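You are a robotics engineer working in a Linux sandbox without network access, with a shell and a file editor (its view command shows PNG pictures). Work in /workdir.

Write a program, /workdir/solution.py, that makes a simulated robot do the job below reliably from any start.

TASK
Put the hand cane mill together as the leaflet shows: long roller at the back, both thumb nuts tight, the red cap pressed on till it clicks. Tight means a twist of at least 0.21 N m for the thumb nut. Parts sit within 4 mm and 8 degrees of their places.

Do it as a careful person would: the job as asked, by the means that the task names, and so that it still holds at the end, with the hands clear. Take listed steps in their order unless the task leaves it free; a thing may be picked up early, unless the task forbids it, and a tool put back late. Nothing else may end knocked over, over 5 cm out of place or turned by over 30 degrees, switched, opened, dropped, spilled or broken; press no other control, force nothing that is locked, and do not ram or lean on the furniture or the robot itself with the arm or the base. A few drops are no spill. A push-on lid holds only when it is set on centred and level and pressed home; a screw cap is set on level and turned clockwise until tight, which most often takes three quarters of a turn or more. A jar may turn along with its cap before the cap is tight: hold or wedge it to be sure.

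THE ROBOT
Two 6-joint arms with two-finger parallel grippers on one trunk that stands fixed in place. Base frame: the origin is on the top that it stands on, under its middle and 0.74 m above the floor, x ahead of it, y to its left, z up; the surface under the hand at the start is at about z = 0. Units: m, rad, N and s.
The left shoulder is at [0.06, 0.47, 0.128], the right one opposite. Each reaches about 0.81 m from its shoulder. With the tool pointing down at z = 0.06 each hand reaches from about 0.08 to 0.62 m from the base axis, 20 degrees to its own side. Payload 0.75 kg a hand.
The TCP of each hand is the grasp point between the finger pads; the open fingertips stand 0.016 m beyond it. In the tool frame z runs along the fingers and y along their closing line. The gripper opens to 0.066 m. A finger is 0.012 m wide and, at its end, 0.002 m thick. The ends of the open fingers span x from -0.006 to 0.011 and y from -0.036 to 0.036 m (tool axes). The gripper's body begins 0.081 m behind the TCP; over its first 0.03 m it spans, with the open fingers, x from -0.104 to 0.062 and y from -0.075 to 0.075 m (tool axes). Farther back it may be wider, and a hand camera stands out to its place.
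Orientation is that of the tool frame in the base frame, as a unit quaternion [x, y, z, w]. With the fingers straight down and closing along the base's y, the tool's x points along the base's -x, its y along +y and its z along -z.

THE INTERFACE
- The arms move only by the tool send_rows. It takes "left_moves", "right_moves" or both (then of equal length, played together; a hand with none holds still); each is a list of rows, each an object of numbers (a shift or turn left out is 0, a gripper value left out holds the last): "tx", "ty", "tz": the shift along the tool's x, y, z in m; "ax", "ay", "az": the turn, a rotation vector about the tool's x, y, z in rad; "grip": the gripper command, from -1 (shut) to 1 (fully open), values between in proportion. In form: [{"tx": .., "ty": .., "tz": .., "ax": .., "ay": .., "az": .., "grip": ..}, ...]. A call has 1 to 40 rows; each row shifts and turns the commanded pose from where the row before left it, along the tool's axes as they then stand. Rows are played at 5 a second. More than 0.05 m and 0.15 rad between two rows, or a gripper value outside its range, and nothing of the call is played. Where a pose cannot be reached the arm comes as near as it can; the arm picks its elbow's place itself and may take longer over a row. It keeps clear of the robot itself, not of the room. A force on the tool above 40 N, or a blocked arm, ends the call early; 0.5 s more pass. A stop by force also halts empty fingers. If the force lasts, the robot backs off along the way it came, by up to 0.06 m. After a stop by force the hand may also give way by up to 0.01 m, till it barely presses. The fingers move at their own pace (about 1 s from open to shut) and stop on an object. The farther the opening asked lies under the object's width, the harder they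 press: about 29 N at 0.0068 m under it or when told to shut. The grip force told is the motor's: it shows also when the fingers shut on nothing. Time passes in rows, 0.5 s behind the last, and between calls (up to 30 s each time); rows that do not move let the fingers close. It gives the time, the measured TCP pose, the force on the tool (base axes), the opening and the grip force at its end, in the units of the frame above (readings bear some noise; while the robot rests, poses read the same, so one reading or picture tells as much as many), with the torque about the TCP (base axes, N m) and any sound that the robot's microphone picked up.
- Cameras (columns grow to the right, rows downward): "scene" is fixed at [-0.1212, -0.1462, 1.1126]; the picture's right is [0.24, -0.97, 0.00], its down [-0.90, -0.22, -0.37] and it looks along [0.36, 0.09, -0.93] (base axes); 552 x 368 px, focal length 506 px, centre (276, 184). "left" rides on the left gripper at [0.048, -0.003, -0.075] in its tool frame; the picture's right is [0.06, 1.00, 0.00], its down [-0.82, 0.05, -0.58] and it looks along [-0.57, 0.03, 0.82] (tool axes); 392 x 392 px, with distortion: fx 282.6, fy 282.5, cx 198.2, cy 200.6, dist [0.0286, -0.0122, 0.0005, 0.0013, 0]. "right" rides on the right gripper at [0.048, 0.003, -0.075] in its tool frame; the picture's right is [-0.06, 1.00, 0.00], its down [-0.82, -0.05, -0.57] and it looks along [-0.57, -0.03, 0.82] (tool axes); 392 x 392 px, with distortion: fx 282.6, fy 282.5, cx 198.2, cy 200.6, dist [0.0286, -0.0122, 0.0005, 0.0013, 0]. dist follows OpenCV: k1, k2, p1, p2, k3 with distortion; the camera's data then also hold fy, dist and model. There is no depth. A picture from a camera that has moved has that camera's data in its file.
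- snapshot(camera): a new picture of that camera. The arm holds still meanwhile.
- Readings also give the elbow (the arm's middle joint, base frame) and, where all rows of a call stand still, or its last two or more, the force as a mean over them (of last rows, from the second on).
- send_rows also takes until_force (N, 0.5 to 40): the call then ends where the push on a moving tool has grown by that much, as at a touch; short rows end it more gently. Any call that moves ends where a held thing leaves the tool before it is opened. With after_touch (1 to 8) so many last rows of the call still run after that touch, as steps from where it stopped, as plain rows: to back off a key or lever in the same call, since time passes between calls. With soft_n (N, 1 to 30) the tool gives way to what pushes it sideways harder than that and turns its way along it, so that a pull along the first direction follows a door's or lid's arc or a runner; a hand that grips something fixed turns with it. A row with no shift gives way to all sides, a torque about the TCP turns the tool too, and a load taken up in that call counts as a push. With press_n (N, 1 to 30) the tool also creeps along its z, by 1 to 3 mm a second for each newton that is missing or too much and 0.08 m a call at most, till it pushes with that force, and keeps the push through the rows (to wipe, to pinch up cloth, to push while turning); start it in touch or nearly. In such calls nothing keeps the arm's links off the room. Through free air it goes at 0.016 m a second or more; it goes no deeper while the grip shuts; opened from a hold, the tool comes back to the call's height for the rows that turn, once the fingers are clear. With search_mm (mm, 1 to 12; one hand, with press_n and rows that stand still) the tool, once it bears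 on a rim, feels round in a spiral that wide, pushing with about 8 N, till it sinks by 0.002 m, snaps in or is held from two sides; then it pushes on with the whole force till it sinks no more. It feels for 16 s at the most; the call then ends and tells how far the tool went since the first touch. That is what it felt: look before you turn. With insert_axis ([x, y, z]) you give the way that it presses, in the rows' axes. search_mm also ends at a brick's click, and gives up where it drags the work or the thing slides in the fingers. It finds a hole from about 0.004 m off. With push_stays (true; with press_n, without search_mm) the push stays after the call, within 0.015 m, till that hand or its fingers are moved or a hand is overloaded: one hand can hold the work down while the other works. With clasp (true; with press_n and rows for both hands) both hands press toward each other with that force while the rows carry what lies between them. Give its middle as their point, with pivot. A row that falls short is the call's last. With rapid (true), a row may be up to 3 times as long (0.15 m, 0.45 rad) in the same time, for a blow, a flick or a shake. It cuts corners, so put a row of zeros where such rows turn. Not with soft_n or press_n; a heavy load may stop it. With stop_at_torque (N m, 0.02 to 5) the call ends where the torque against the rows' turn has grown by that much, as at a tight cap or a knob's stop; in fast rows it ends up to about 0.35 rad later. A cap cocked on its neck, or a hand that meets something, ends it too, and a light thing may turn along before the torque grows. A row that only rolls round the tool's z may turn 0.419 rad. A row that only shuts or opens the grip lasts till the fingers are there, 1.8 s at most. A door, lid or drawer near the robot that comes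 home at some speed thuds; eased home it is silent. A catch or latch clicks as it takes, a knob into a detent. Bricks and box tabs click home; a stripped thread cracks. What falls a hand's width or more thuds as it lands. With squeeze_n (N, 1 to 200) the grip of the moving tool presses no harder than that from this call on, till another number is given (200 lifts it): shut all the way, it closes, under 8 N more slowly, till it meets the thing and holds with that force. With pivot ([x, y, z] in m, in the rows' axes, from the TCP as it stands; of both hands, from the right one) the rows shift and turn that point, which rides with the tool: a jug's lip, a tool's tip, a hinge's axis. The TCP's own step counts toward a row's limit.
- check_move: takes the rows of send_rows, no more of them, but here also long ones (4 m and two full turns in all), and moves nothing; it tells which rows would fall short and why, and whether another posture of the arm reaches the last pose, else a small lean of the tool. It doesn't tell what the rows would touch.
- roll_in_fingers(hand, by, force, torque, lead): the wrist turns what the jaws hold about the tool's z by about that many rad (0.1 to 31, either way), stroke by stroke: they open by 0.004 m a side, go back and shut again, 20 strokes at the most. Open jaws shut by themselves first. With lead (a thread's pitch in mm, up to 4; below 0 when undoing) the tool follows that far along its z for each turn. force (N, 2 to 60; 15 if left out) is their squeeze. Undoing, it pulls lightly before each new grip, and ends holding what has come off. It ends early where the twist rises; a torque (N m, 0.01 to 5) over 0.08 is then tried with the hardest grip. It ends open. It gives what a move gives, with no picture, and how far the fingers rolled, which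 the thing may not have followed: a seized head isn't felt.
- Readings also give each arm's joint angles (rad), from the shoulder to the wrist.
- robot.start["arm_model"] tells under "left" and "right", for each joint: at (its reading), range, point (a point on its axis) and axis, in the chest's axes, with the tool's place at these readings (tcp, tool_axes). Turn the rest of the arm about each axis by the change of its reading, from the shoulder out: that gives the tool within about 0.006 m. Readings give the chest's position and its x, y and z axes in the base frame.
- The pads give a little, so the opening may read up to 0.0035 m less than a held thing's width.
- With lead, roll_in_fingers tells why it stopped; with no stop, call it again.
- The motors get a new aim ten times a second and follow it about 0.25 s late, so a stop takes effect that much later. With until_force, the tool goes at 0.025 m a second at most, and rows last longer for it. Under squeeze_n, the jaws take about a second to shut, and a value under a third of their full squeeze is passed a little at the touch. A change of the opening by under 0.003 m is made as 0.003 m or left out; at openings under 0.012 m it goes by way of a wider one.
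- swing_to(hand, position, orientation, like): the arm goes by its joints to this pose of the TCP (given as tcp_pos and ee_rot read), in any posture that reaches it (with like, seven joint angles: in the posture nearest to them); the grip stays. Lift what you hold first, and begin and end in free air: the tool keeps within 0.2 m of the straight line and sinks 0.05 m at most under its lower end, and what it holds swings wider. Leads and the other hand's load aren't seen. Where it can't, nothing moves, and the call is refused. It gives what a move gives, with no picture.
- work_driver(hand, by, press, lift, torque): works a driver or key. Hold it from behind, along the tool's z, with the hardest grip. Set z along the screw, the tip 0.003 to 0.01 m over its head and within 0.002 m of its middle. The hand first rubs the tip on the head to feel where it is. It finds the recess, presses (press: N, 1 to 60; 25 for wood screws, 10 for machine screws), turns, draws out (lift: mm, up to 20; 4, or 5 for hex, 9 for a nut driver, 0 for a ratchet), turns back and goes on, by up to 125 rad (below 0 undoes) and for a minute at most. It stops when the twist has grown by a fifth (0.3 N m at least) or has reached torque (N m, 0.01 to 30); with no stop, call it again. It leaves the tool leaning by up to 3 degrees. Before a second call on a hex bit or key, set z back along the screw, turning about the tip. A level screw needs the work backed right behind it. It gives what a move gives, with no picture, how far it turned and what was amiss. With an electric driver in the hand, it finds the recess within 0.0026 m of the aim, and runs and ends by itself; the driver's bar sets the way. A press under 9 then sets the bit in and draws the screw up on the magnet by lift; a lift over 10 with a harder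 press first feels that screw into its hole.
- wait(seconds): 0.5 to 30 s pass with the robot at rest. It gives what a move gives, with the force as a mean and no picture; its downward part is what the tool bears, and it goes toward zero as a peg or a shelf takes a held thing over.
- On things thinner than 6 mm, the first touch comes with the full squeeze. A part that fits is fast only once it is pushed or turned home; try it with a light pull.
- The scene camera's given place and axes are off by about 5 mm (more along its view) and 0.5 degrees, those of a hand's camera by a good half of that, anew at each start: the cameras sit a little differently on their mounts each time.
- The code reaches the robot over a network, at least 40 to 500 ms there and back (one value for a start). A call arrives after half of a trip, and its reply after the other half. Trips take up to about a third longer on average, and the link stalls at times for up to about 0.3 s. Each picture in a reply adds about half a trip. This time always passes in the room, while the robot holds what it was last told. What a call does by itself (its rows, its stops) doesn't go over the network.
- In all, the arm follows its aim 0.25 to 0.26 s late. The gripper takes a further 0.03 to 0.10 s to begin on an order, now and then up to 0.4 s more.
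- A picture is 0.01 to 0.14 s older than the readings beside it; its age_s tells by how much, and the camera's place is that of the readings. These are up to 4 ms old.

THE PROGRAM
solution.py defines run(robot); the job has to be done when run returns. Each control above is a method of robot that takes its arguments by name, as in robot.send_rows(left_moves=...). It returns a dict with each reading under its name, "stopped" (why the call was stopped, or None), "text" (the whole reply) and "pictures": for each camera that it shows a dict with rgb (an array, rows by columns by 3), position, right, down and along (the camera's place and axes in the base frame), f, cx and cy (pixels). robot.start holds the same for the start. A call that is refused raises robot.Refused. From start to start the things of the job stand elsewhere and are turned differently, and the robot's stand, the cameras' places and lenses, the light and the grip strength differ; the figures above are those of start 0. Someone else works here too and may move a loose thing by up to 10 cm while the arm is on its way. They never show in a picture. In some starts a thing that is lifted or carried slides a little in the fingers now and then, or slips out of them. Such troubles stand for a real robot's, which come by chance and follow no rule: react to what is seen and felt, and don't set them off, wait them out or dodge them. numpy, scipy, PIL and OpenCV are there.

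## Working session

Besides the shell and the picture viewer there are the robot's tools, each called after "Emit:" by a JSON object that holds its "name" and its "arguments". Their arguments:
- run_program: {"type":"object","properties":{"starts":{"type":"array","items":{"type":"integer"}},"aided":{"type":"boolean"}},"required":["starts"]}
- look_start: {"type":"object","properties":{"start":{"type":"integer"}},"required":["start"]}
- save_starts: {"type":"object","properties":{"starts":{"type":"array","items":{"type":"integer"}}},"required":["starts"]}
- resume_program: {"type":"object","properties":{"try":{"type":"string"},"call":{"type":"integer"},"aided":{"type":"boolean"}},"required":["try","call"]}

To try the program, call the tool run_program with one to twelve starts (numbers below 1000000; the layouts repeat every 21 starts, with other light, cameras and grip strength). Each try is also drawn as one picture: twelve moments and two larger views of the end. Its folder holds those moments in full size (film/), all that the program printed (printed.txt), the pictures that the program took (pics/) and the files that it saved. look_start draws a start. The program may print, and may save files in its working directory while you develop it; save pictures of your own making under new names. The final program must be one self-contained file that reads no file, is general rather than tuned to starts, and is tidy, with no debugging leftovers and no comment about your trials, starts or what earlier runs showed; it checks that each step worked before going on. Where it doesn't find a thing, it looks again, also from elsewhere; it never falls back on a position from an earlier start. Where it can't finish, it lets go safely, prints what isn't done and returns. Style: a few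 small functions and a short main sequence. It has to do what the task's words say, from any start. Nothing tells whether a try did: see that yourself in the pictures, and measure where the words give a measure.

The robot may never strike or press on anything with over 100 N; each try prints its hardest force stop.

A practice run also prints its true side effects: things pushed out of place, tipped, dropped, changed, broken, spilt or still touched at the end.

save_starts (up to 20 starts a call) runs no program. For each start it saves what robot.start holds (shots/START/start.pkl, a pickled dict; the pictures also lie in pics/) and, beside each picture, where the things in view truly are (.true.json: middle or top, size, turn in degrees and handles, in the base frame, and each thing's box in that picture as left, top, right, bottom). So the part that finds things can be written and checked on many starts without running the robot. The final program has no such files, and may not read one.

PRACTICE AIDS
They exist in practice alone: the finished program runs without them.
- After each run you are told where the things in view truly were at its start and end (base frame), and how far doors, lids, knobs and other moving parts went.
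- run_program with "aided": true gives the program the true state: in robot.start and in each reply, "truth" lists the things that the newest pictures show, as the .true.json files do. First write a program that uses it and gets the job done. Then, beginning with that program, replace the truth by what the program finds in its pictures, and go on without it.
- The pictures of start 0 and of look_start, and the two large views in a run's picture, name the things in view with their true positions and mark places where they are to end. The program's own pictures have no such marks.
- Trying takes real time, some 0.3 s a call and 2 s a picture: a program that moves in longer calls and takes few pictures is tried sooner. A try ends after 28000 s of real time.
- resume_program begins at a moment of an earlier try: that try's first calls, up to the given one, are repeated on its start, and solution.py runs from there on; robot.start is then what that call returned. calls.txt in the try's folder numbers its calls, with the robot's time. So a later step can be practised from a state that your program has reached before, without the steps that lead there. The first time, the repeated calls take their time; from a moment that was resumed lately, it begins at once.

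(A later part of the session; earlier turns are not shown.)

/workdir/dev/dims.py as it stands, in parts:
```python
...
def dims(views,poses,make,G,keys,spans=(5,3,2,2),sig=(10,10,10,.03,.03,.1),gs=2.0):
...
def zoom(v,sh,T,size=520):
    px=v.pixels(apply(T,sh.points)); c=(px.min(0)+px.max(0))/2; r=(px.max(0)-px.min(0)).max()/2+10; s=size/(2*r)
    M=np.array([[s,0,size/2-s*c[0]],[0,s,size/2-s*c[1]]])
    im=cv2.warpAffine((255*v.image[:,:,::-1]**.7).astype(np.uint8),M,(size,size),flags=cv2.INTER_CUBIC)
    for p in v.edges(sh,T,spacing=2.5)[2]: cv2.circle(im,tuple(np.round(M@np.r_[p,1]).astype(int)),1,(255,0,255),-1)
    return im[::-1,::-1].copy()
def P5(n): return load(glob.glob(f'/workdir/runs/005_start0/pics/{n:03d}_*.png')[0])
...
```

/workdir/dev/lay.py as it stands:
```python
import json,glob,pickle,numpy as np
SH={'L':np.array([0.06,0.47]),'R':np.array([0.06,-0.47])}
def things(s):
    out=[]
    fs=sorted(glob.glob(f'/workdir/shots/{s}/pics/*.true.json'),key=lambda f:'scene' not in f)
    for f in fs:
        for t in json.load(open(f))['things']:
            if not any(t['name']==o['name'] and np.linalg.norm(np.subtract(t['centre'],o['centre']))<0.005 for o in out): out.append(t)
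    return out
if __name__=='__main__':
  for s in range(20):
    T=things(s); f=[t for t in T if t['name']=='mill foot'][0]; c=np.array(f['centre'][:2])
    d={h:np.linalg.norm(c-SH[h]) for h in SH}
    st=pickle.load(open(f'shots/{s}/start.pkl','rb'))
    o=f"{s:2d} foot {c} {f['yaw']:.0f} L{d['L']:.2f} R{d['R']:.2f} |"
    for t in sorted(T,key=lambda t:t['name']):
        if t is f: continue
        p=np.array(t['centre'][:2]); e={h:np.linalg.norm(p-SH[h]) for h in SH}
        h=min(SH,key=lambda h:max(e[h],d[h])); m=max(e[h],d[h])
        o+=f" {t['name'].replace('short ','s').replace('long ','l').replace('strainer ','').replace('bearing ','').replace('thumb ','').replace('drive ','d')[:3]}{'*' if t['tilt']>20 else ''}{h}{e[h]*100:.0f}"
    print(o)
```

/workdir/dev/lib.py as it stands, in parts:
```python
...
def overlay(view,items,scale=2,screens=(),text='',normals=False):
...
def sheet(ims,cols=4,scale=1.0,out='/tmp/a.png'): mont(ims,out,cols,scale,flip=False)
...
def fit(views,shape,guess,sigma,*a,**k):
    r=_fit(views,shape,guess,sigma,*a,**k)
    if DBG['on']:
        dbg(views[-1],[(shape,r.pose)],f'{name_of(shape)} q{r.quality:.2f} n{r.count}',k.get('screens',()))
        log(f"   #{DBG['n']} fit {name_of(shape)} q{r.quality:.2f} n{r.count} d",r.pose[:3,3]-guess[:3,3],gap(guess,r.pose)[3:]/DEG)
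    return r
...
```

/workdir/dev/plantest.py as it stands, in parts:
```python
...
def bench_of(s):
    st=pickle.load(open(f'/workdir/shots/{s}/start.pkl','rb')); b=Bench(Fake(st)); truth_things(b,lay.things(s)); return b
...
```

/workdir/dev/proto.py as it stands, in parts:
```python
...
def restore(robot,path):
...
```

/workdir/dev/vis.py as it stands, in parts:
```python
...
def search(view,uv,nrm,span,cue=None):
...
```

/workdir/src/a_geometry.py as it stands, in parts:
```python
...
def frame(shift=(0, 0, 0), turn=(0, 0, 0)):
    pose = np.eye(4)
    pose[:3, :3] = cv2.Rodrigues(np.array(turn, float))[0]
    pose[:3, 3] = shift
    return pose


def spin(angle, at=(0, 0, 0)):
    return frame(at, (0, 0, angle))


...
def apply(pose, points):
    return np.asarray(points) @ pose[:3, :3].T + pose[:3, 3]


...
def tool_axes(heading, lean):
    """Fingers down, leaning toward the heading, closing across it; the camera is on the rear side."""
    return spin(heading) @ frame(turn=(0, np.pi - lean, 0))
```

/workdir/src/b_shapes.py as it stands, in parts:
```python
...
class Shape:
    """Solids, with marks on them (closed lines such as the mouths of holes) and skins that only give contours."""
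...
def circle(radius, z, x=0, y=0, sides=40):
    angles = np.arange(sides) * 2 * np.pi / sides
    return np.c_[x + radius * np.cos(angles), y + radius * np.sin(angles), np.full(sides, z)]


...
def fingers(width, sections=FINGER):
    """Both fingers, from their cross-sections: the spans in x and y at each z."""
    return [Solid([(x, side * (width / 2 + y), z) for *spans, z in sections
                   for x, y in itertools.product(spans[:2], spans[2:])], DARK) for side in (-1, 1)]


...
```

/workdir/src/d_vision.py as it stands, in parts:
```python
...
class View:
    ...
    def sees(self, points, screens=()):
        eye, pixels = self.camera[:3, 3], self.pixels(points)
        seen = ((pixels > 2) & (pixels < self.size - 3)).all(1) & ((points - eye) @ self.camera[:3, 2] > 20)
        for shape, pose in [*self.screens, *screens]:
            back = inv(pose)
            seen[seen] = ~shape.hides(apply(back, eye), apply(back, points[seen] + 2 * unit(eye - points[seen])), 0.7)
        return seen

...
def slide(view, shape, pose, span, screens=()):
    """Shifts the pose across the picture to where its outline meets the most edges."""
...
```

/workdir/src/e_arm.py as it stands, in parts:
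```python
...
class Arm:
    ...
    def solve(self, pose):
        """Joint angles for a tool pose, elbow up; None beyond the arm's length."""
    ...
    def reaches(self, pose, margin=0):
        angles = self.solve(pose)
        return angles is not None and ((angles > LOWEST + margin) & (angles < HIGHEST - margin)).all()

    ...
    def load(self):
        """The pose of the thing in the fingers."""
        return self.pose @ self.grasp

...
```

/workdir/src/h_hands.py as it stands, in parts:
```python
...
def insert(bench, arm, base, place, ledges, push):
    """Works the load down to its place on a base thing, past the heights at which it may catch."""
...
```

```bash
cd /workdir; r=$(ls -d runs/* | tail -1); cat $r/printed.txt | tail -20; grep -v '#' $r/log.txt | cut -c1-200 | head -120
```

```text
cup (array([ -1.18, -34.15,  16.  ]), 'yaw', 168.0, 'tilt', 0) 34
bush (array([-1.1 , 22.  , 16.75]), 'yaw', 97.0, 'tilt', 0) 71
bush (array([-38.6 ,  -0.68,  16.75]), 'yaw', -44.0, 'tilt', 0) 116
Traceback (most recent call last):
  File "solution.py", line 7, in run
    for p in BEARINGS: finish(b,*step(b,'bush',frame((*p,12)),[14]))
                                 ~~~~^^^^^^^^^^^^^^^^^^^^^^^^^^^^^^
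  File "/workdir/dev/proto.py", line 37, in step
    try: plan=take(b,t,seats,ledges[0]+15)
              ~~~~^^^^^^^^^^^^^^^^^^^^^^^^
  File "/workdir/src/h_hands.py", line 90, in take
    check_load(bench, arm, arm.look())
    ~~~~~~~~~~^^^^^^^^^^^^^^^^^^^^^^^^
  File "/workdir/src/h_hands.py", line 21, in check_load
    raise Trouble('the %s left the fingers' % thing.name)
lib.Trouble: the bush left the fingers
c0 ===== cup [427.  75.   0.]
c0 PLAN cup left 6.9 lean 0
c7 TROUBLE the cup is not where it was
c8 moved [474. -13.   0.]
c8 PLAN cup right 11.3 lean 24
c17 miss [-1.   -0.48 -0.64 -0.21 -0.25 -0.38]
c21 LOAD cup 0.9 [ 0.75 -0.05  1.64 -0.07  0.29 -0.39] 30.4
c23 LOAD cup 0.74 [ 2.24 -0.02  4.32 -0.11  2.13 -0.12] 30.2
c23 SEEN [ 1.82  2.49 26.75  1.27  0.55  0.  ]
c24   over [0 0] [ 0.09 -0.53 21.34  0.11  0.1  -0.18]
c25   down 18.5 [-0.4  -0.13 16.82  0.17  0.22  0.16] [0.9, -0.5, 1.3]
c26   down 16.0 [-0.54  0.3  14.92  0.24  0.13  0.2 ] [0.4, 1.4, 2.0]
c27   down 13.5 [-1.26  0.59 11.11  0.28  0.28  0.18] [-0.5, -1.3, 1.8]
c28   down 11.0 [ 1.49 -0.19 10.86  0.03 -0.16  0.11] [-0.8, -5.3, 0.4]
c29   down 2 [ 0.81  0.8   5.28 -0.3  -0.12  0.58] [-2.4, -2.1, 8.6]
c30   down -0.5 [ 0.54  0.59  4.38 -0.17 -0.33  0.53] [-2.3, -3.3, 12.6]
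c31   push [ 1.01  0.04  4.41 -0.53 -0.38  0.6 ] [-5.8, -16.7, 11.0]
c34 RESULT cup (array([ -1.18, -34.15,  16.  ]), 'yaw', 168.0, 'tilt', 0)
c34 ===== bush [398. -49.   0.]
c34 PLAN bush right 11.4 lean 12
c42 miss [-0.68 -1.94 -0.18  0.17 -0.56  0.23]
c43 miss [ 0.15  0.69  0.87 -0.14 -0.    0.01]
c47 LOAD bush 0.54 [ 0.52  0.01  1.92  0.04 -0.04 -0.17] 31.0
c49 LOAD bush 0.55 [ 0.77  0.08  1.14  0.04  0.06 -0.03] 31.0
c49 SEEN [-1.43  0.32 27.82 -0.32  0.31  0.23]
c50   over [0 0] [ 2.11 -0.83 15.81 -0.44 -0.33 -0.25]
c51   over [0 0] [-0.66  0.39 16.87  0.38  0.04  0.05]
c52   over [0 0] [ 0.19 -0.79 17.28 -0.24  0.01 -0.06]
c53   down 14.5 [-1.24  1.28 15.06  0.26  0.23  0.31] [0.2, 0.9, 2.1]
c54   down 12.0 [-0.36  2.44 14.38  0.46 -0.18  0.29] [-0.1, 0.5, 6.9]
c55   down 9.5 [ 0.3   3.11 14.39  0.68 -0.33  0.2 ] [1.2, 3.4, 10.7]
c57 LOAD bush 0.58 [ 1.05 -0.03  0.85  0.03 -0.41 -0.09] 31.0
c57 SEEN [ 0.07  3.3  17.59  0.18 -0.44  0.3 ]
c58   over [0 0] [-2.28 -0.73 17.02  0.05  0.03  0.28]
c59   over [0 0] [ 0.4   0.82 17.12 -0.14  0.2   0.02]
c60   over [0 0] [ 1.25  0.21 16.64 -0.19 -0.21 -0.01]
c61   down 14.5 [-0.12  0.04 15.42  0.11 -0.06  0.03] [4.8, 9.7, -0.8]
c62   down 12.0 [-0.37 -0.49 10.81  0.44  0.12 -0.18] [0.8, 2.6, 1.5]
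c63   down 9.5 [ 0.95 -0.87 10.44  0.21 -0.27  0.19] [-1.3, -3.6, 0.5]
c64   down 7.0 [ 0.89 -0.07 10.13  0.38 -0.03 -0.2 ] [-2.0, -3.3, 1.1]
c65   down 2 [ 0.54 -1.89  1.26  0.14 -0.28 -0.29] [-2.9, -6.4, 1.8]
c66   down -0.5 [ 0.57 -0.84  1.16  0.38 -0.3  -0.03] [-2.7, -7.9, 1.3]
c67   down -3.0 [ 0.61 -0.38  1.14  0.53 -0.1  -0.01] [-3.5, -8.7, 2.9]
c68   push [ 1.09  0.39  0.64  0.73 -0.27  0.15] [-4.0, -7.8, 11.1]
c71 RESULT bush (array([-1.1 , 22.  , 16.75]), 'yaw', 97.0, 'tilt', 0)
c71 ===== bush [287. 333.   0.]
c71 PLAN bush left 9.6 lean 0
c80 miss [-0.07 -0.48 -0.29 -0.02 -0.31  0.52]
c84 LOAD bush 0.64 [-0.21  0.04 -0.64  0.01  0.35  0.57] 30.4
c87 LOAD bush 0.51 [-0.06  0.1  -0.69 -0.05 -0.39  0.5 ] 30.4
c87 SEEN [-0.52  0.81 24.12  0.87 -0.06 -0.22]
c88   over [0 0] [ 1.8   0.43 17.11  0.13 -0.35 -0.15]
c89   over [0 0] [-0.18  0.74 17.01  0.23  0.06  0.11]
c90   over [0 0] [ 0.71 -0.44 17.4  -0.38 -0.29 -0.02]
c91   down 14.5 [-1.19  0.14 14.11 -0.02  0.48  0.03] [0.1, -0.9, 9.4]
c92   down 12.0 [-1.05  0.45 14.13  0.09  0.14  0.19] [-0.2, 0.1, 12.9]
c93   down 9.5 [-0.45  0.57 13.68  0.34  0.12  0.15] [0.4, -0.2, 13.4]
c95 LOAD bush 0.61 [-0.02  0.14 -0.99 -0.01 -0.6   0.51] 30.4
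c95 SEEN [-1.25  0.91 14.1  -0.3   0.38  0.06]
c96   over [0 0] [-0.06 -0.32 16.43  0.26  0.17 -0.13]
c97   down 14.2 [ 0.09  1.02 14.33  0.02 -0.17 -0.14] [-2.3, 4.6, -1.5]
c98   down 11.7 [ 0.15  1.2  14.03  0.27  0.18 -0.12] [1.0, -2.6, 10.7]
c99   down 9.2 [ 0.23  1.3  13.95  0.38 -0.16 -0.11] [0.2, -3.1, 13.1]
c101 LOAD bush 0.59 [ 0.03  0.14 -1.09  0.01 -0.82  0.58] 30.4
c101 SEEN [-1.53  1.16 15.43  0.11  0.38 -0.19]
c102   over [0 0] [ 0.34 -1.61 17.35 -0.35 -0.05  0.33]
c103   over [0 0] [-0.99  0.07 16.08  0.17  0.24 -0.3 ]
c104   over [0 0] [ 0.14 -1.7  16.27 -0.49  0.02 -0.08]
c105   down 14.5 [ 0.08 -0.42 12.42  0.05  0.23 -0.02] [0.6, -1.3, 1.3]
c106   down 12.0 [ 0.66  0.8  11.87  0.07 -0.15 -0.18] [-4.1, 6.9, -0.2]
c107   down 9.5 [ 0.06  0.06  9.45 -0.01  0.09 -0.  ] [-0.8, -1.3, 2.0]
c108   down 7.0 [ 0.43  0.12  5.58  0.11 -0.22  0.04] [-0.4, -1.6, 0.2]
c109   down 2 [ 0.87  0.43  1.88 -0.11  0.09 -0.1 ] [0.0, -0.7, 2.6]
c110   down -0.5 [ 0.98  0.83  0.61  0.29 -0.02 -0.32] [0.9, -3.5, 7.8]
c111   down -3.0 [ 0.97  0.89  0.35  0.25 -0.27  0.09] [-1.0, 0.0, 12.9]
c112   down -5.5 [0.81 0.86 0.28 0.39 0.04 0.1 ] [-2.0, 1.3, 16.0]
c113   push [ 0.84  1.36 -0.29  0.55 -0.41 -0.05] [-4.5, 8.6, 15.4]
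c116 RESULT bush (array([-38.6 ,  -0.68,  16.75]), 'yaw', -44.0, 'tilt', 0)
c116 ===== bush [173. 396.   0.]
c116 PLAN bush left 11.1 lean 0
c121    ROBOT send_rows left hand out of reach, approached as far as the arm can: row 3 (row 3: the arm would meet the robot's body; short by 0.003 m and 0.0 rad)
c124 miss [ 1.92 -5.82 42.68  0.12 -0.35 -0.76]
c126 miss [ 0.94 -5.05 42.83  0.12 -0.39 -0.79]
c128 miss [ 0.79 -5.69 43.12  0.11 -0.37 -0.8 ]
c134 TROUBLE the bush left the fingers
```

```bash
cd /workdir; cat > dev/m3.py <<'E'
from dims import *
def foot(g):
    F=g['floor']; X,Y=g['X'],g['Y']
    return Shape(box((-X,X),(-Y,Y),(g['z0'],F),UNSEEN),*[box((-X,X),(y*56.2,y*Y),(F,g['rim']),UNSEEN) for y in(-1,1)],*[box((x*130.2,x*X),(-Y,Y),(F,g['rim']),UNSEEN) for x in(-1,1)],
      *[rod((g['rs'],F),(g['rs'],g['top']-1),(g['rs']-1,g['top']),at=(x*g['xs'],g['ys'])) for x in(-1,1)],skins=[box((-X,X),(-Y,Y),(g['z0'],g['rim']),GREEN)],
      marks=[(circle(g['r'],F,*at),DARK) for at in BEARINGS]+[(circle(17.2,F,*CUP_SEAT),DARK)])
G=dict(floor=26,X=134.9,Y=60.9,z0=0,rim=31,rs=3.9,top=119,xs=105,ys=11.1,r=11.3); sh=foot(G)
vs=[P5(n) for n in(6,8,11,13,15,20,23,25,27)]; T=spin(-79*DEG,(211,-147,60.5))@frame((0,8,-60.5)); Ps=[]
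for v in vs:
    v.screens=[(Shape(*fingers(70)),v.camera@inv(frame((48,3,-75))@np.r_[np.c_[np.array([[-.06,1,0],[-.82,-.05,-.57],[-.57,-.03,.82]]).T,[0,0,0]],[[0,0,0,1]]]))]
    r=fit([v],sh,T,[15,15,15,.05,.05,.08],start=slide(v,sh,T,40),spans=(12,8,5,3,2,2)); Ps.append(r.pose if r.quality>.45 else None)
vs=[v for v,p in zip(vs,Ps) if p is not None]; Ps=[p for p in Ps if p is not None]; print(len(vs))
G,Ps=dims(vs,Ps,foot,G,['z0','rim','rs','top','xs','ys','r','Y'],spans=(8,5,3,2,2),gs=4)
class Z: pass
o=[]
for v,T in list(zip(vs,Ps))[-3:]:
    z=Shape(box((95,115),(0,22),(100,125))); s=foot(G); s.points=z.points
    for sx in(1,-1):
        s.points=z.points*[sx,1,1]
        if v.sees(apply(T,s.points)).any(): o.append(zoom(v,s,T,400))
    s.points=foot(G).points; o.append(cv2.resize(overlay(v,[(s,T)]),(400,400)))
sheet(o,4)
E
cd dev; python3 m3.py; cd ..
cat > solution.py <<'E'
import sys; sys.path.insert(0,'/workdir/dev')
from proto import *
def run(robot):
    b=restore(robot,'/workdir/dev/s2_cal.pkl'); L,R=b.arms; out=[]
    for brg in (-1.2,0.6):
      for hd in (0,90,135):
        for lean in (0,24):
          for z in (20,70,150):
            P=lambda r: frame(L.shoulder*[1,1,0]+[r*np.cos(brg),r*np.sin(brg),z])@tool_axes(brg+hd*DEG,lean*DEG)
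            poses=[frame(L.shoulder*[1,1,0]+[250*np.cos(brg),250*np.sin(brg),200])@tool_axes(brg+hd*DEG*.5,0)]+[P(r) for r in range(250,89,-10)]
            rows=[];a=L.aim
            for p in poses:
                rows.append(dict(zip(('tx','ty','tz','ax','ay','az'),map(float,gap(a,p)*[.001,.001,.001,1,1,1])))); a=p
            t=robot.check_move(left_moves=rows)['text']
            ok=[r for r in range(250,89,-10) if L.reaches(P(r))]
            print(brg,hd,lean,z,'mine',min(ok,default=0),t[:150].replace('\n',' '),file=open('chk.txt','a'))
E
```

```text
8
{'z0': '-0.57±0.26', 'rim': '30.94±0.10', 'rs': '3.88±0.03', 'top': '117.14±0.21', 'xs': '105.44±0.08', 'ys': '11.27±0.08', 'r': '11.33±0.03', 'Y': '60.82±0.05'} q 0.83
```

View /tmp/a.png

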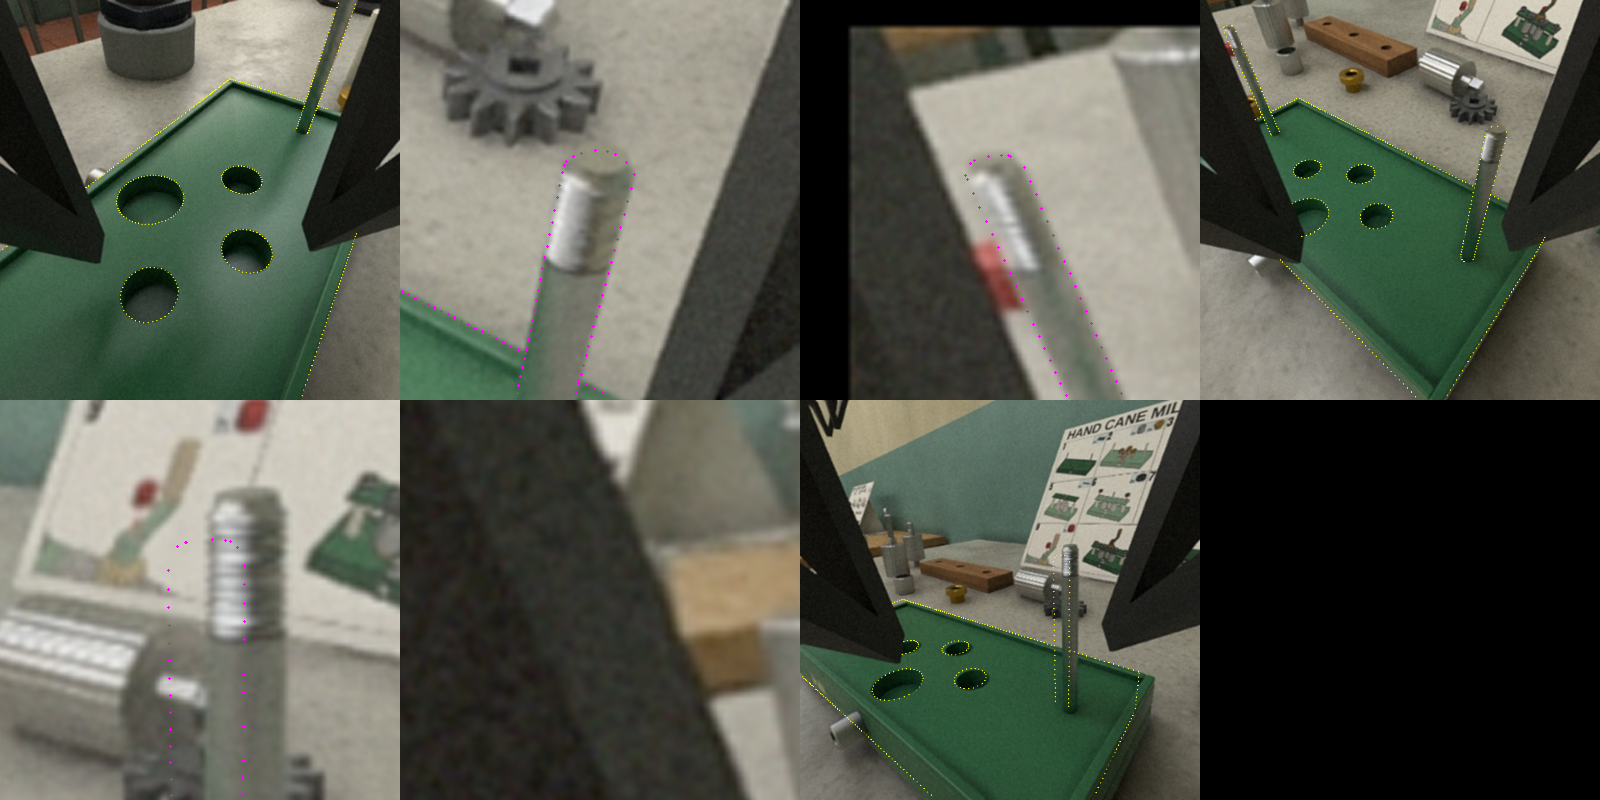

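Emit:
{"name": "resume_program", "arguments": {"try": "014_start2", "call": 33}}

```text
start 2: the program ran to its end; ended at 118 s after 36 calls; force stops 0; side effects: none; picture: runs/018_start2/film.png
truly, at the start (base frame, m): mill foot middle [0.266, 0.056, 0.061], turned -94.0 degrees; bush middle [0.398, -0.049, 0.011], turned -22.0 degrees; long roller middle [0.47, 0.342, 0.07], turned 164.0 degrees; drive gear middle [0.277, -0.279, 0.012], turned 80.0 degrees; bush middle [0.287, 0.333, 0.011], turned -63.0 degrees; short roller middle [0.554, 0.37, 0.052], turned 95.0 degrees; gear middle [0.033, -0.114, 0.008], turned 13.0 degrees; bush middle [0.173, 0.396, 0.011], turned -124.0 degrees; short roller middle [0.219, 0.252, 0.052], turned -6.0 degrees; gear middle [0.257, -0.467, 0.008], turned -113.0 degrees; spacer middle [0.139, 0.164, 0.034], turned 12.0 degrees; spacer middle [0.236, 0.304, 0.034], turned 5.0 degrees; strainer cup middle [0.427, 0.075, 0.015], turned 86.0 degrees; bearing plate middle [0.391, -0.329, 0.018], turned -94.0 degrees; crank middle [0.249, -0.343, 0.032], turned 176.0 degrees; thumb nut middle [0.349, -0.157, 0.008], turned -8.0 degrees
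truly, at the end (base frame, m): mill foot middle [0.266, 0.056, 0.061], turned -94.0 degrees; bush middle [0.398, -0.049, 0.011], turned -22.0 degrees; long roller middle [0.47, 0.342, 0.07], turned 164.0 degrees; drive gear middle [0.277, -0.279, 0.012], turned 80.0 degrees; bush middle [0.287, 0.333, 0.011], turned -63.0 degrees; short roller middle [0.554, 0.37, 0.052], turned 95.0 degrees; gear middle [0.033, -0.114, 0.008], turned 13.0 degrees; bush middle [0.173, 0.396, 0.011], turned -124.0 degrees; short roller middle [0.219, 0.252, 0.052], turned -6.0 degrees; gear middle [0.257, -0.467, 0.008], turned -113.0 degrees; spacer middle [0.139, 0.164, 0.034], turned 12.0 degrees; spacer middle [0.236, 0.304, 0.034], turned 5.0 degrees; strainer cup middle [0.427, 0.075, 0.015], turned 86.0 degrees; bearing plate middle [0.391, -0.329, 0.018], turned -94.0 degrees; crank middle [0.249, -0.343, 0.032], turned 176.0 degrees; thumb nut middle [0.349, -0.157, 0.008], turned -8.0 degrees
```

```bash
cd /workdir; r=$(ls -d runs/* | tail -1); cat $r/chk.txt | sed 's/left hand//; s/would fall short//; s/the arm would meet the robot.s body/BODY/g' | cut -c1-150
```

```text
-1.2 0 0 20 mine 90  : row 14, 15, 16, 17, 18 (row 14: BODY; short by 0.006 m and 0.0 rad; no clear posture reache
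-1.2 0 0 70 mine 90  : row 15, 16, 17, 18 (row 15: BODY; short by 0.004 m and 0.0 rad; no clear posture reaches th
-1.2 0 0 150 mine 90 every row is in reach
-1.2 0 24 20 mine 180  : row 8, 9, 10, 11, 12, 13, 14, 15, 16, 17, 18 (row 8: BODY; short by 0.009 m and 0.0 rad; no
-1.2 0 24 70 mine 90  : row 14, 15, 16, 17, 18 (row 14: BODY; short by 0.006 m and 0.0 rad; no clear posture reache
-1.2 0 24 150 mine 90 every row is in reach
-1.2 90 0 20 mine 90  : row 11, 12, 13, 14, 15, 16, 17, 18 (row 11: BODY; short by 0.01 m and 0.0 rad; no clear pos
-1.2 90 0 70 mine 90  : row 12, 13, 14, 15, 16, 17, 18 (row 12: BODY; short by 0.007 m and 0.0 rad; no clear postur
-1.2 90 0 150 mine 90 every row is in reach
-1.2 90 24 20 mine 90  : row 10, 11, 12, 13, 14, 15, 16, 17, 18 (row 10: BODY; short by 0.007 m and 0.0 rad; no clea
-1.2 90 24 70 mine 90  : row 12, 13, 14, 15, 16, 17, 18 (row 12: BODY; short by 0.007 m and 0.0 rad; no clear postur
-1.2 90 24 150 mine 90  : row 18 (row 18: BODY; short by 0.004 m and 0.0 rad; no clear posture reaches the last pose 
-1.2 135 0 20 mine 90  : row 11, 12, 13, 14, 15, 16, 17, 18 (row 11: BODY; short by 0.004 m and 0.0 rad; no clear po
-1.2 135 0 70 mine 90  : row 13, 14, 15, 16, 17, 18 (row 13: BODY; short by 0.007 m and 0.0 rad; no clear posture re
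-1.2 135 0 150 mine 90 every row is in reach
-1.2 135 24 20 mine 90  : row 13, 14, 15, 16, 17, 18 (row 13: BODY; short by 0.008 m and 0.0 rad; no clear posture re
-1.2 135 24 70 mine 90  : row 14, 15, 16, 17, 18 (row 14: BODY; short by 0.011 m and 0.0 rad; no clear posture reache
-1.2 135 24 150 mine 90 every row is in reach
0.6 0 0 20 mine 90  : row 14, 15, 16, 17, 18 (row 14: BODY; short by 0.005 m and 0.0 rad; no clear posture reache
0.6 0 0 70 mine 90  : row 15, 16, 17, 18 (row 15: BODY; short by 0.005 m and 0.0 rad; no clear posture reaches th
0.6 0 0 150 mine 90 every row is in reach
0.6 0 24 20 mine 180  : row 7, 8, 9, 10, 11, 12, 13, 14, 15, 16, 17, 18 (row 7: BODY; short by 0.01 m and 0.0 rad; 
0.6 0 24 70 mine 90  : row 14, 15, 16, 17, 18 (row 14: BODY; short by 0.005 m and 0.0 rad; no clear posture reache
0.6 0 24 150 mine 90 every row is in reach
0.6 90 0 20 mine 90  : row 10, 11, 12, 13, 14, 15, 16, 17, 18 (row 10: BODY; short by 0.009 m and 0.0 rad; no clea
0.6 90 0 70 mine 90  : row 11, 12, 13, 14, 15, 16, 17, 18 (row 11: BODY; short by 0.006 m and 0.0 rad; no clear po
0.6 90 0 150 mine 90 every row is in reach
0.6 90 24 20 mine 90  : row 9, 10, 11, 12, 13, 14, 15, 16, 17, 18 (row 9: BODY; short by 0.004 m and 0.0 rad; no cl
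0.6 90 24 70 mine 90  : row 11, 12, 13, 14, 15, 16, 17, 18 (row 11: BODY; short by 0.008 m and 0.0 rad; no clear po
0.6 90 24 150 mine 90  : row 18 (row 18: BODY; short by 0.004 m and 0.0 rad; no clear posture reaches the last pose 
0.6 135 0 20 mine 90  : row 10, 11, 12, 13, 14, 15, 16, 17, 18 (row 10: BODY; short by 0.006 m and 0.0 rad; no clea
0.6 135 0 70 mine 90  : row 12, 13, 14, 15, 16, 17, 18 (row 12: BODY; short by 0.009 m and 0.0 rad; no clear postur
0.6 135 0 150 mine 90 every row is in reach
0.6 135 24 20 mine 90  : row 12, 13, 14, 15, 16, 17, 18 (row 12: BODY; short by 0.004 m and 0.0 rad; no clear postur
0.6 135 24 70 mine 90  : row 13, 14, 15, 16, 17, 18 (row 13: BODY; short by 0.011 m and 0.0 rad; no clear posture re
0.6 135 24 150 mine 90 every row is in reach
```

```bash
cd /workdir; cat > solution.py <<'E'
import sys,re; sys.path.insert(0,'/workdir/dev')
from proto import *
def run(robot):
    b=restore(robot,'/workdir/dev/s2_cal.pkl'); out=[]; rng=np.random.default_rng(0)
    for k in range(300):
        A=b.arms[k%2]; brg=rng.uniform(-1.7,1.7); hd=rng.uniform(-2.6,2.6)*rng.choice([.3,1]); lean=rng.choice([-24,-12,0,0,12,24,36])*DEG; z=rng.choice([18,18,30,60,100,140])
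        P=lambda r: frame(A.shoulder*[1,1,0]+[r*np.cos(brg),r*np.sin(brg),z])@tool_axes(brg+hd,lean)
        rs=[r for r in range(340,89,-10)]
        rs=rs[:next((i for i,r in enumerate(rs) if not A.reaches(P(r))),99)]
        if len(rs)<3: continue
        poses=[frame(A.shoulder*[1,1,0]+[300*np.cos(brg),300*np.sin(brg),200])@tool_axes(brg+hd*.5,0)]+[P(r) for r in rs]
        rows=[];a=A.aim
        for p in poses:
            rows.append(dict(zip(('tx','ty','tz','ax','ay','az'),map(float,gap(a,p)*[.001,.001,.001,1,1,1])))); a=p
        t=robot.check_move(**{A.side+'_moves':rows})['text']
        out.append((A.side,brg,hd,lean,z,rs,t))
    pickle.dump(out,open('/workdir/dev/chk.pkl','wb'))
E
```

```text
(no output)
```

Emit:
{"name": "resume_program", "arguments": {"try": "014_start2", "call": 33}}

```text
start 2: the program ran to its end; ended at 172 s after 291 calls; force stops 0; side effects: none; picture: runs/019_start2/film.png
truly, at the start (base frame, m): mill foot middle [0.266, 0.056, 0.061], turned -94.0 degrees; bush middle [0.398, -0.049, 0.011], turned -22.0 degrees; long roller middle [0.47, 0.342, 0.07], turned 164.0 degrees; drive gear middle [0.277, -0.279, 0.012], turned 80.0 degrees; bush middle [0.287, 0.333, 0.011], turned -63.0 degrees; short roller middle [0.554, 0.37, 0.052], turned 95.0 degrees; gear middle [0.033, -0.114, 0.008], turned 13.0 degrees; bush middle [0.173, 0.396, 0.011], turned -124.0 degrees; short roller middle [0.219, 0.252, 0.052], turned -6.0 degrees; gear middle [0.257, -0.467, 0.008], turned -113.0 degrees; spacer middle [0.139, 0.164, 0.034], turned 12.0 degrees; spacer middle [0.236, 0.304, 0.034], turned 5.0 degrees; strainer cup middle [0.427, 0.075, 0.015], turned 86.0 degrees; bearing plate middle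 [0.391, -0.329, 0.018], turned -94.0 degrees; crank middle [0.249, -0.343, 0.032], turned 176.0 degrees; thumb nut middle [0.349, -0.157, 0.008], turned -8.0 degrees
truly, at the end (base frame, m): mill foot middle [0.266, 0.056, 0.061], turned -94.0 degrees; bush middle [0.398, -0.049, 0.011], turned -22.0 degrees; long roller middle [0.47, 0.342, 0.07], turned 164.0 degrees; drive gear middle [0.277, -0.279, 0.012], turned 80.0 degrees; bush middle [0.287, 0.333, 0.011], turned -63.0 degrees; short roller middle [0.554, 0.37, 0.052], turned 95.0 degrees; gear middle [0.033, -0.114, 0.008], turned 13.0 degrees; bush middle [0.173, 0.396, 0.011], turned -124.0 degrees; short roller middle [0.219, 0.252, 0.052], turned -6.0 degrees; gear middle [0.257, -0.467, 0.008], turned -113.0 degrees; spacer middle [0.139, 0.164, 0.034], turned 12.0 degrees; spacer middle [0.236, 0.304, 0.034], turned 5.0 degrees; strainer cup middle [0.427, 0.075, 0.015], turned 86.0 degrees; bearing plate middle [0.391, -0.329, 0.018], turned -94.0 degrees; crank middle [0.249, -0.343, 0.032], turned 176.0 degrees; thumb nut middle [0.349, -0.157, 0.008], turned -8.0 degrees
```

```bash
cd /workdir/dev; cat > an20.py <<'E'
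from plantest import *
import re
b=bench_of(2); D=pickle.load(open('chk.pkl','rb')); rows=[]
from collections import Counter
print(Counter(re.sub(r'[\d.]+','',m)[:70] for *_,t in D for m in re.findall(r'\(row \d+: ([^;]*)',t)))
rail=Shape(HAND_BODY[0]).cloud; back=Shape(HAND_BODY[2]).cloud; wr=Shape(HAND_BODY[3]).cloud
for side,brg,hd,lean,z,rs,t in D:
    A=b.arms[side=='right']; m=re.search(r'\(row (\d+): ([^;]*); short by ([\d.]+)',t)
    if m and int(m[1])<3: print('early',side,round(brg,2),round(hd,2),lean/DEG,z,m[2]); continue
    r=rs[int(m[1])-2]+float(m[3])*1000 if m else rs[-1]
    P=frame(A.shoulder*[1,1,0]+[r*np.cos(brg),r*np.sin(brg),z])@tool_axes(brg+hd,lean)
    def d(c):
        p=apply(P,c)-A.shoulder*[1,1,0]; return norm(np.c_[p[:,:2],np.maximum(p[:,2]-100,0)],axis=1).min()
    q=A.solve(P); rows.append((m is not None,brg*np.sign(A.shoulder[1]),hd,lean/DEG,z,r,d(rail),d(back),d(wr),d(np.zeros((1,3))),q[1],q[2],q[4]))
R=np.array(rows); F=R[R[:,0]==1]; print(len(F),len(R)); print(F[np.argsort(-F[:,6])][::3][:45,1:]); N=R[R[:,0]==0]; print(N[np.argsort(N[:,6])][:8,1:])
E
python3 an20.py
```

```text
Counter({"the arm would meet the robot's body": 247})
247 291
[[ -1.3    0.26 -24.   100.   128.   155.41 206.32 181.19 128.    -0.38   2.46   1.48]
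 [  1.32  -0.43 -24.   100.   126.   147.91 199.82 174.84 126.    -0.39   2.47   1.47]
 [ -0.77   0.68 -24.   100.   142.   144.99 204.66 179.02 142.    -0.36   2.45   1.44]
 [  1.07  -0.44 -24.    60.   141.   140.82 201.76 165.68 141.    -0.24   2.5    1.29]
 [  1.05  -2.25  24.   100.   146.   135.53 162.84 170.39 146.    -0.38   2.46   1.42]
 [  0.87  -2.47  24.    60.   151.   133.63 130.85 156.7  151.    -0.23   2.49   1.27]
 [  0.53   0.31  12.    18.   192.   132.15 195.06 138.81 192.    -0.38   2.75   0.58]
 [  0.47  -0.36 -24.    18.   131.   128.26 191.3  146.63 131.    -0.13   2.59   1.1 ]
 [  1.45  -0.04 -24.    30.   121.   127.49 188.33 147.22 121.    -0.2    2.6    1.16]
 [ -0.15   0.52 -24.    18.   139.   126.49 193.6  148.34 139.    -0.12   2.58   1.09]
 [  1.1   -0.17   0.   100.   127.   124.99 183.54 147.32 127.    -0.75   2.62   1.27]
 [  0.18  -0.49 -12.    18.   154.   123.74 192.38 142.13 154.    -0.24   2.63   0.94]
 [ -1.44  -0.19   0.    18.   155.   122.28 183.07 129.91 155.    -0.39   2.74   0.79]
 [  1.28   0.16  24.    30.   194.   121.36 176.7  121.62 194.    -0.56   2.87   0.44]
 [  1.05  -1.99  36.    60.   159.   120.5  160.27 161.86 159.    -0.13   2.48   1.32]
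 [ -1.34  -0.06   0.   100.   118.   119.43 177.31 142.37 118.    -0.79   2.64   1.29]
 [  0.46  -0.66 -12.    60.   152.   118.37 190.42 149.56 152.    -0.39   2.57   1.14]
 [ -1.65  -0.61 -12.    30.   156.   117.59 190.76 143.19 156.    -0.28   2.61   1.  ]
 [  1.21  -2.53  12.    30.   155.   116.18  90.03 128.84 155.    -0.28   2.62   1.  ]
 [ -0.82  -0.39  24.    18.   202.   115.29 175.94 119.85 202.    -0.42   2.84   0.44]
 [  0.01   1.32  36.    18.   196.   114.78 168.17 155.31 196.    -0.07   2.64   0.96]
 [ -0.61   1.75  12.   100.   152.   114.32 163.61 161.37 152.    -0.57   2.54   1.26]
 [  1.09  -0.16   0.    18.   146.   114.17 174.9  121.97 146.    -0.43   2.77   0.81]
 [  0.61  -1.62   0.   100.   155.   113.69 165.64 161.29 155.    -0.62   2.56   1.21]
 [ -0.96  -0.36   0.    60.   145.   113.56 177.9  131.02 145.    -0.58   2.68   1.04]
 [ -0.58   0.69 -12.    18.   159.   113.1  189.33 140.53 159.    -0.23   2.63   0.93]
 [ -0.96  -0.04   0.    18.   142.   111.91 172.65 119.76 142.    -0.45   2.78   0.81]
 [  0.62  -0.51   0.    18.   162.   111.54 181.07 127.17 162.    -0.36   2.72   0.79]
 [  1.44   1.4   12.    18.   189.   111.34 169.5  152.83 189.    -0.25   2.65   0.78]
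 [  0.1   -0.43  24.    18.   200.   111.1  173.73 118.08 200.    -0.42   2.84   0.46]
 [  0.21  -0.33   0.    30.   148.   110.56 174.1  121.82 148.    -0.47   2.74   0.87]
 [  0.15  -2.03 -24.    18.   204.   109.68 159.95 148.12 204.    -0.22   2.68   0.76]
 [ -0.32   1.16  36.    18.   201.   108.98 167.79 148.99 201.    -0.11   2.69   0.9 ]
 [ -0.83   0.55 -12.    18.   142.   108.69 178.5  128.66 142.    -0.28   2.67   0.95]
 [ -0.46  -2.17  12.    60.   162.   108.15 135.68 143.43 162.    -0.38   2.57   1.11]
 [ -0.43   2.39  12.    30.   156.   107.18  99.96 127.14 156.    -0.29   2.62   0.99]
 [  1.53  -2.44 -24.    30.   208.   107.01 111.1  124.14 208.    -0.37   2.75   0.64]
 [  0.27   0.72 -12.    30.   153.   106.79 183.24 137.02 153.    -0.3    2.63   0.99]
 [ -1.53  -1.21 -24.    18.   169.   105.49 185.08 149.49 169.    -0.13   2.58   1.  ]
 [ -1.24  -0.69   0.    30.   167.   104.39 181.59 131.58 167.    -0.39   2.68   0.85]
 [  0.62   1.78  12.    18.   180.   104.15 155.18 145.94 180.    -0.23   2.63   0.85]
 [ -1.23   0.1    0.    30.   134.   103.92 165.72 114.81 134.    -0.53   2.78   0.9 ]
 [  0.56   1.3  -12.    18.   179.   103.76 178.7  147.77 179.    -0.23   2.62   0.86]
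 [  1.3    0.06   0.    60.   125.   103.3  165.32 120.77 125.    -0.67   2.73   1.09]
 [  0.32  -0.84   0.    18.   175.   102.8  182.45 134.85 175.    -0.31   2.68   0.78]]
[[  0.18   0.15  24.   140.    90.   105.77 161.1  130.42  98.49  -1.33   2.68   1.57]
 [ -1.38  -1.34  24.   140.    90.   110.05 155.98 146.37  98.49  -0.87   2.59   1.66]
 [  0.27  -1.05  12.   140.    90.   113.04 161.63 146.87  98.49  -1.01   2.59   1.55]
 [  0.44   2.06 -12.   140.    90.   113.16 140.32 145.59  98.49  -1.     2.59   1.55]
 [ -0.29   1.22  12.   140.    90.   114.41 159.9  149.76  98.49  -0.98   2.58   1.56]
 [  0.54  -0.65  12.   140.    90.   115.86 166.4  143.93  98.49  -1.09   2.61   1.52]
 [  0.6   -1.79 -12.   140.    90.   116.68 147.91 152.4   98.49  -0.95   2.57   1.57]
 [  0.    -0.47  12.   140.    90.   118.02 168.72 144.46  98.49  -1.12   2.61   1.5 ]]
```

```bash
cd /workdir/dev; cat >> an20.py <<'E'
# fit: spheres on the hand vs capsule on the base
from scipy.optimize import differential_evolution
data=[]
for side,brg,hd,lean,z,rs,t in D:
    A=b.arms[side=='right']; m=re.search(r'\(row (\d+): ([^;]*); short by ([\d.]+)',t)
    r=rs[int(m[1])-2]+float(m[3])*1000 if m else rs[-1]
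    P=frame([r*np.cos(brg),r*np.sin(brg),z])@tool_axes(brg+hd,lean); data.append((m is not None,P))
Ps=np.array([p for _,p in data]); hit=np.array([h for h,_ in data])
def room(v):
    pts=np.array([[0,v[0],v[1]],[0,-v[0],v[1]],[0,v[2],v[3]],[0,-v[2],v[3]],[0,0,v[4]]]); rad=np.array([v[5],v[5],v[6],v[6],v[7]])
    p=np.einsum('nij,kj->nki',Ps[:,:3,:3],pts)+Ps[:,None,:3,3]
    return (np.sqrt(p[...,0]**2+p[...,1]**2+np.maximum(p[...,2]-v[8],0)**2)-rad).min(1)
def cost(v):
    d=room(v); return np.mean(np.where(hit,np.where(d>0,6*d,-d),np.maximum(-d,0)))
r=differential_evolution(cost,[(0,80),(-120,-60),(0,50),(-60,20),(-220,-100),(60,160),(60,160),(60,160),(50,180)],seed=0,maxiter=400,tol=1e-4)
d=room(r.x); print(r.x,r.fun,np.percentile(d[hit],[0,5,25,50,75,90,100]))
v=np.round(r.x)
for rr in (125,130,135,140,150):
  o=[]
  for lean in (0,-12,-24,-36):
    Ps=np.array([frame([rr,0,z])@tool_axes(0,lean*DEG) for z in (18,32,70,110)]); o.append(room(v).round())
  print(rr,o)
E
python3 an20.py | tail -7
```

```text
 [  0.    -0.47  12.   140.    90.   118.02 168.72 144.46  98.49  -1.12   2.61   1.5 ]]
[  38.73  -93.95   31.4   -33.11 -179.52  160.    149.59  134.41   52.  ] 10.592813082730354 [-27.44 -17.82 -11.82  -6.92  -1.28   1.88  14.38]
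125 [array([-21., -21., -11.,   8.]), array([-15., -14.,  -6.,  13.]), array([-8., -8., -0., 17.]), array([-2., -2.,  4., 20.])]
130 [array([-16., -16.,  -7.,  12.]), array([-10.,  -9.,  -1.,  17.]), array([-3., -3.,  4., 21.]), array([ 3.,  3.,  9., 25.])]
135 [array([-11., -11.,  -2.,  16.]), array([-5., -4.,  4., 21.]), array([ 2.,  2.,  9., 25.]), array([ 7.,  8., 14., 29.])]
140 [array([-7., -6.,  2., 20.]), array([ 0.,  1.,  8., 25.]), array([ 7.,  7., 14., 30.]), array([12., 13., 18., 33.])]
150 [array([ 3.,  4., 11., 28.]), array([10., 10., 18., 34.]), array([16., 17., 23., 38.]), array([22., 22., 28., 42.])]
```

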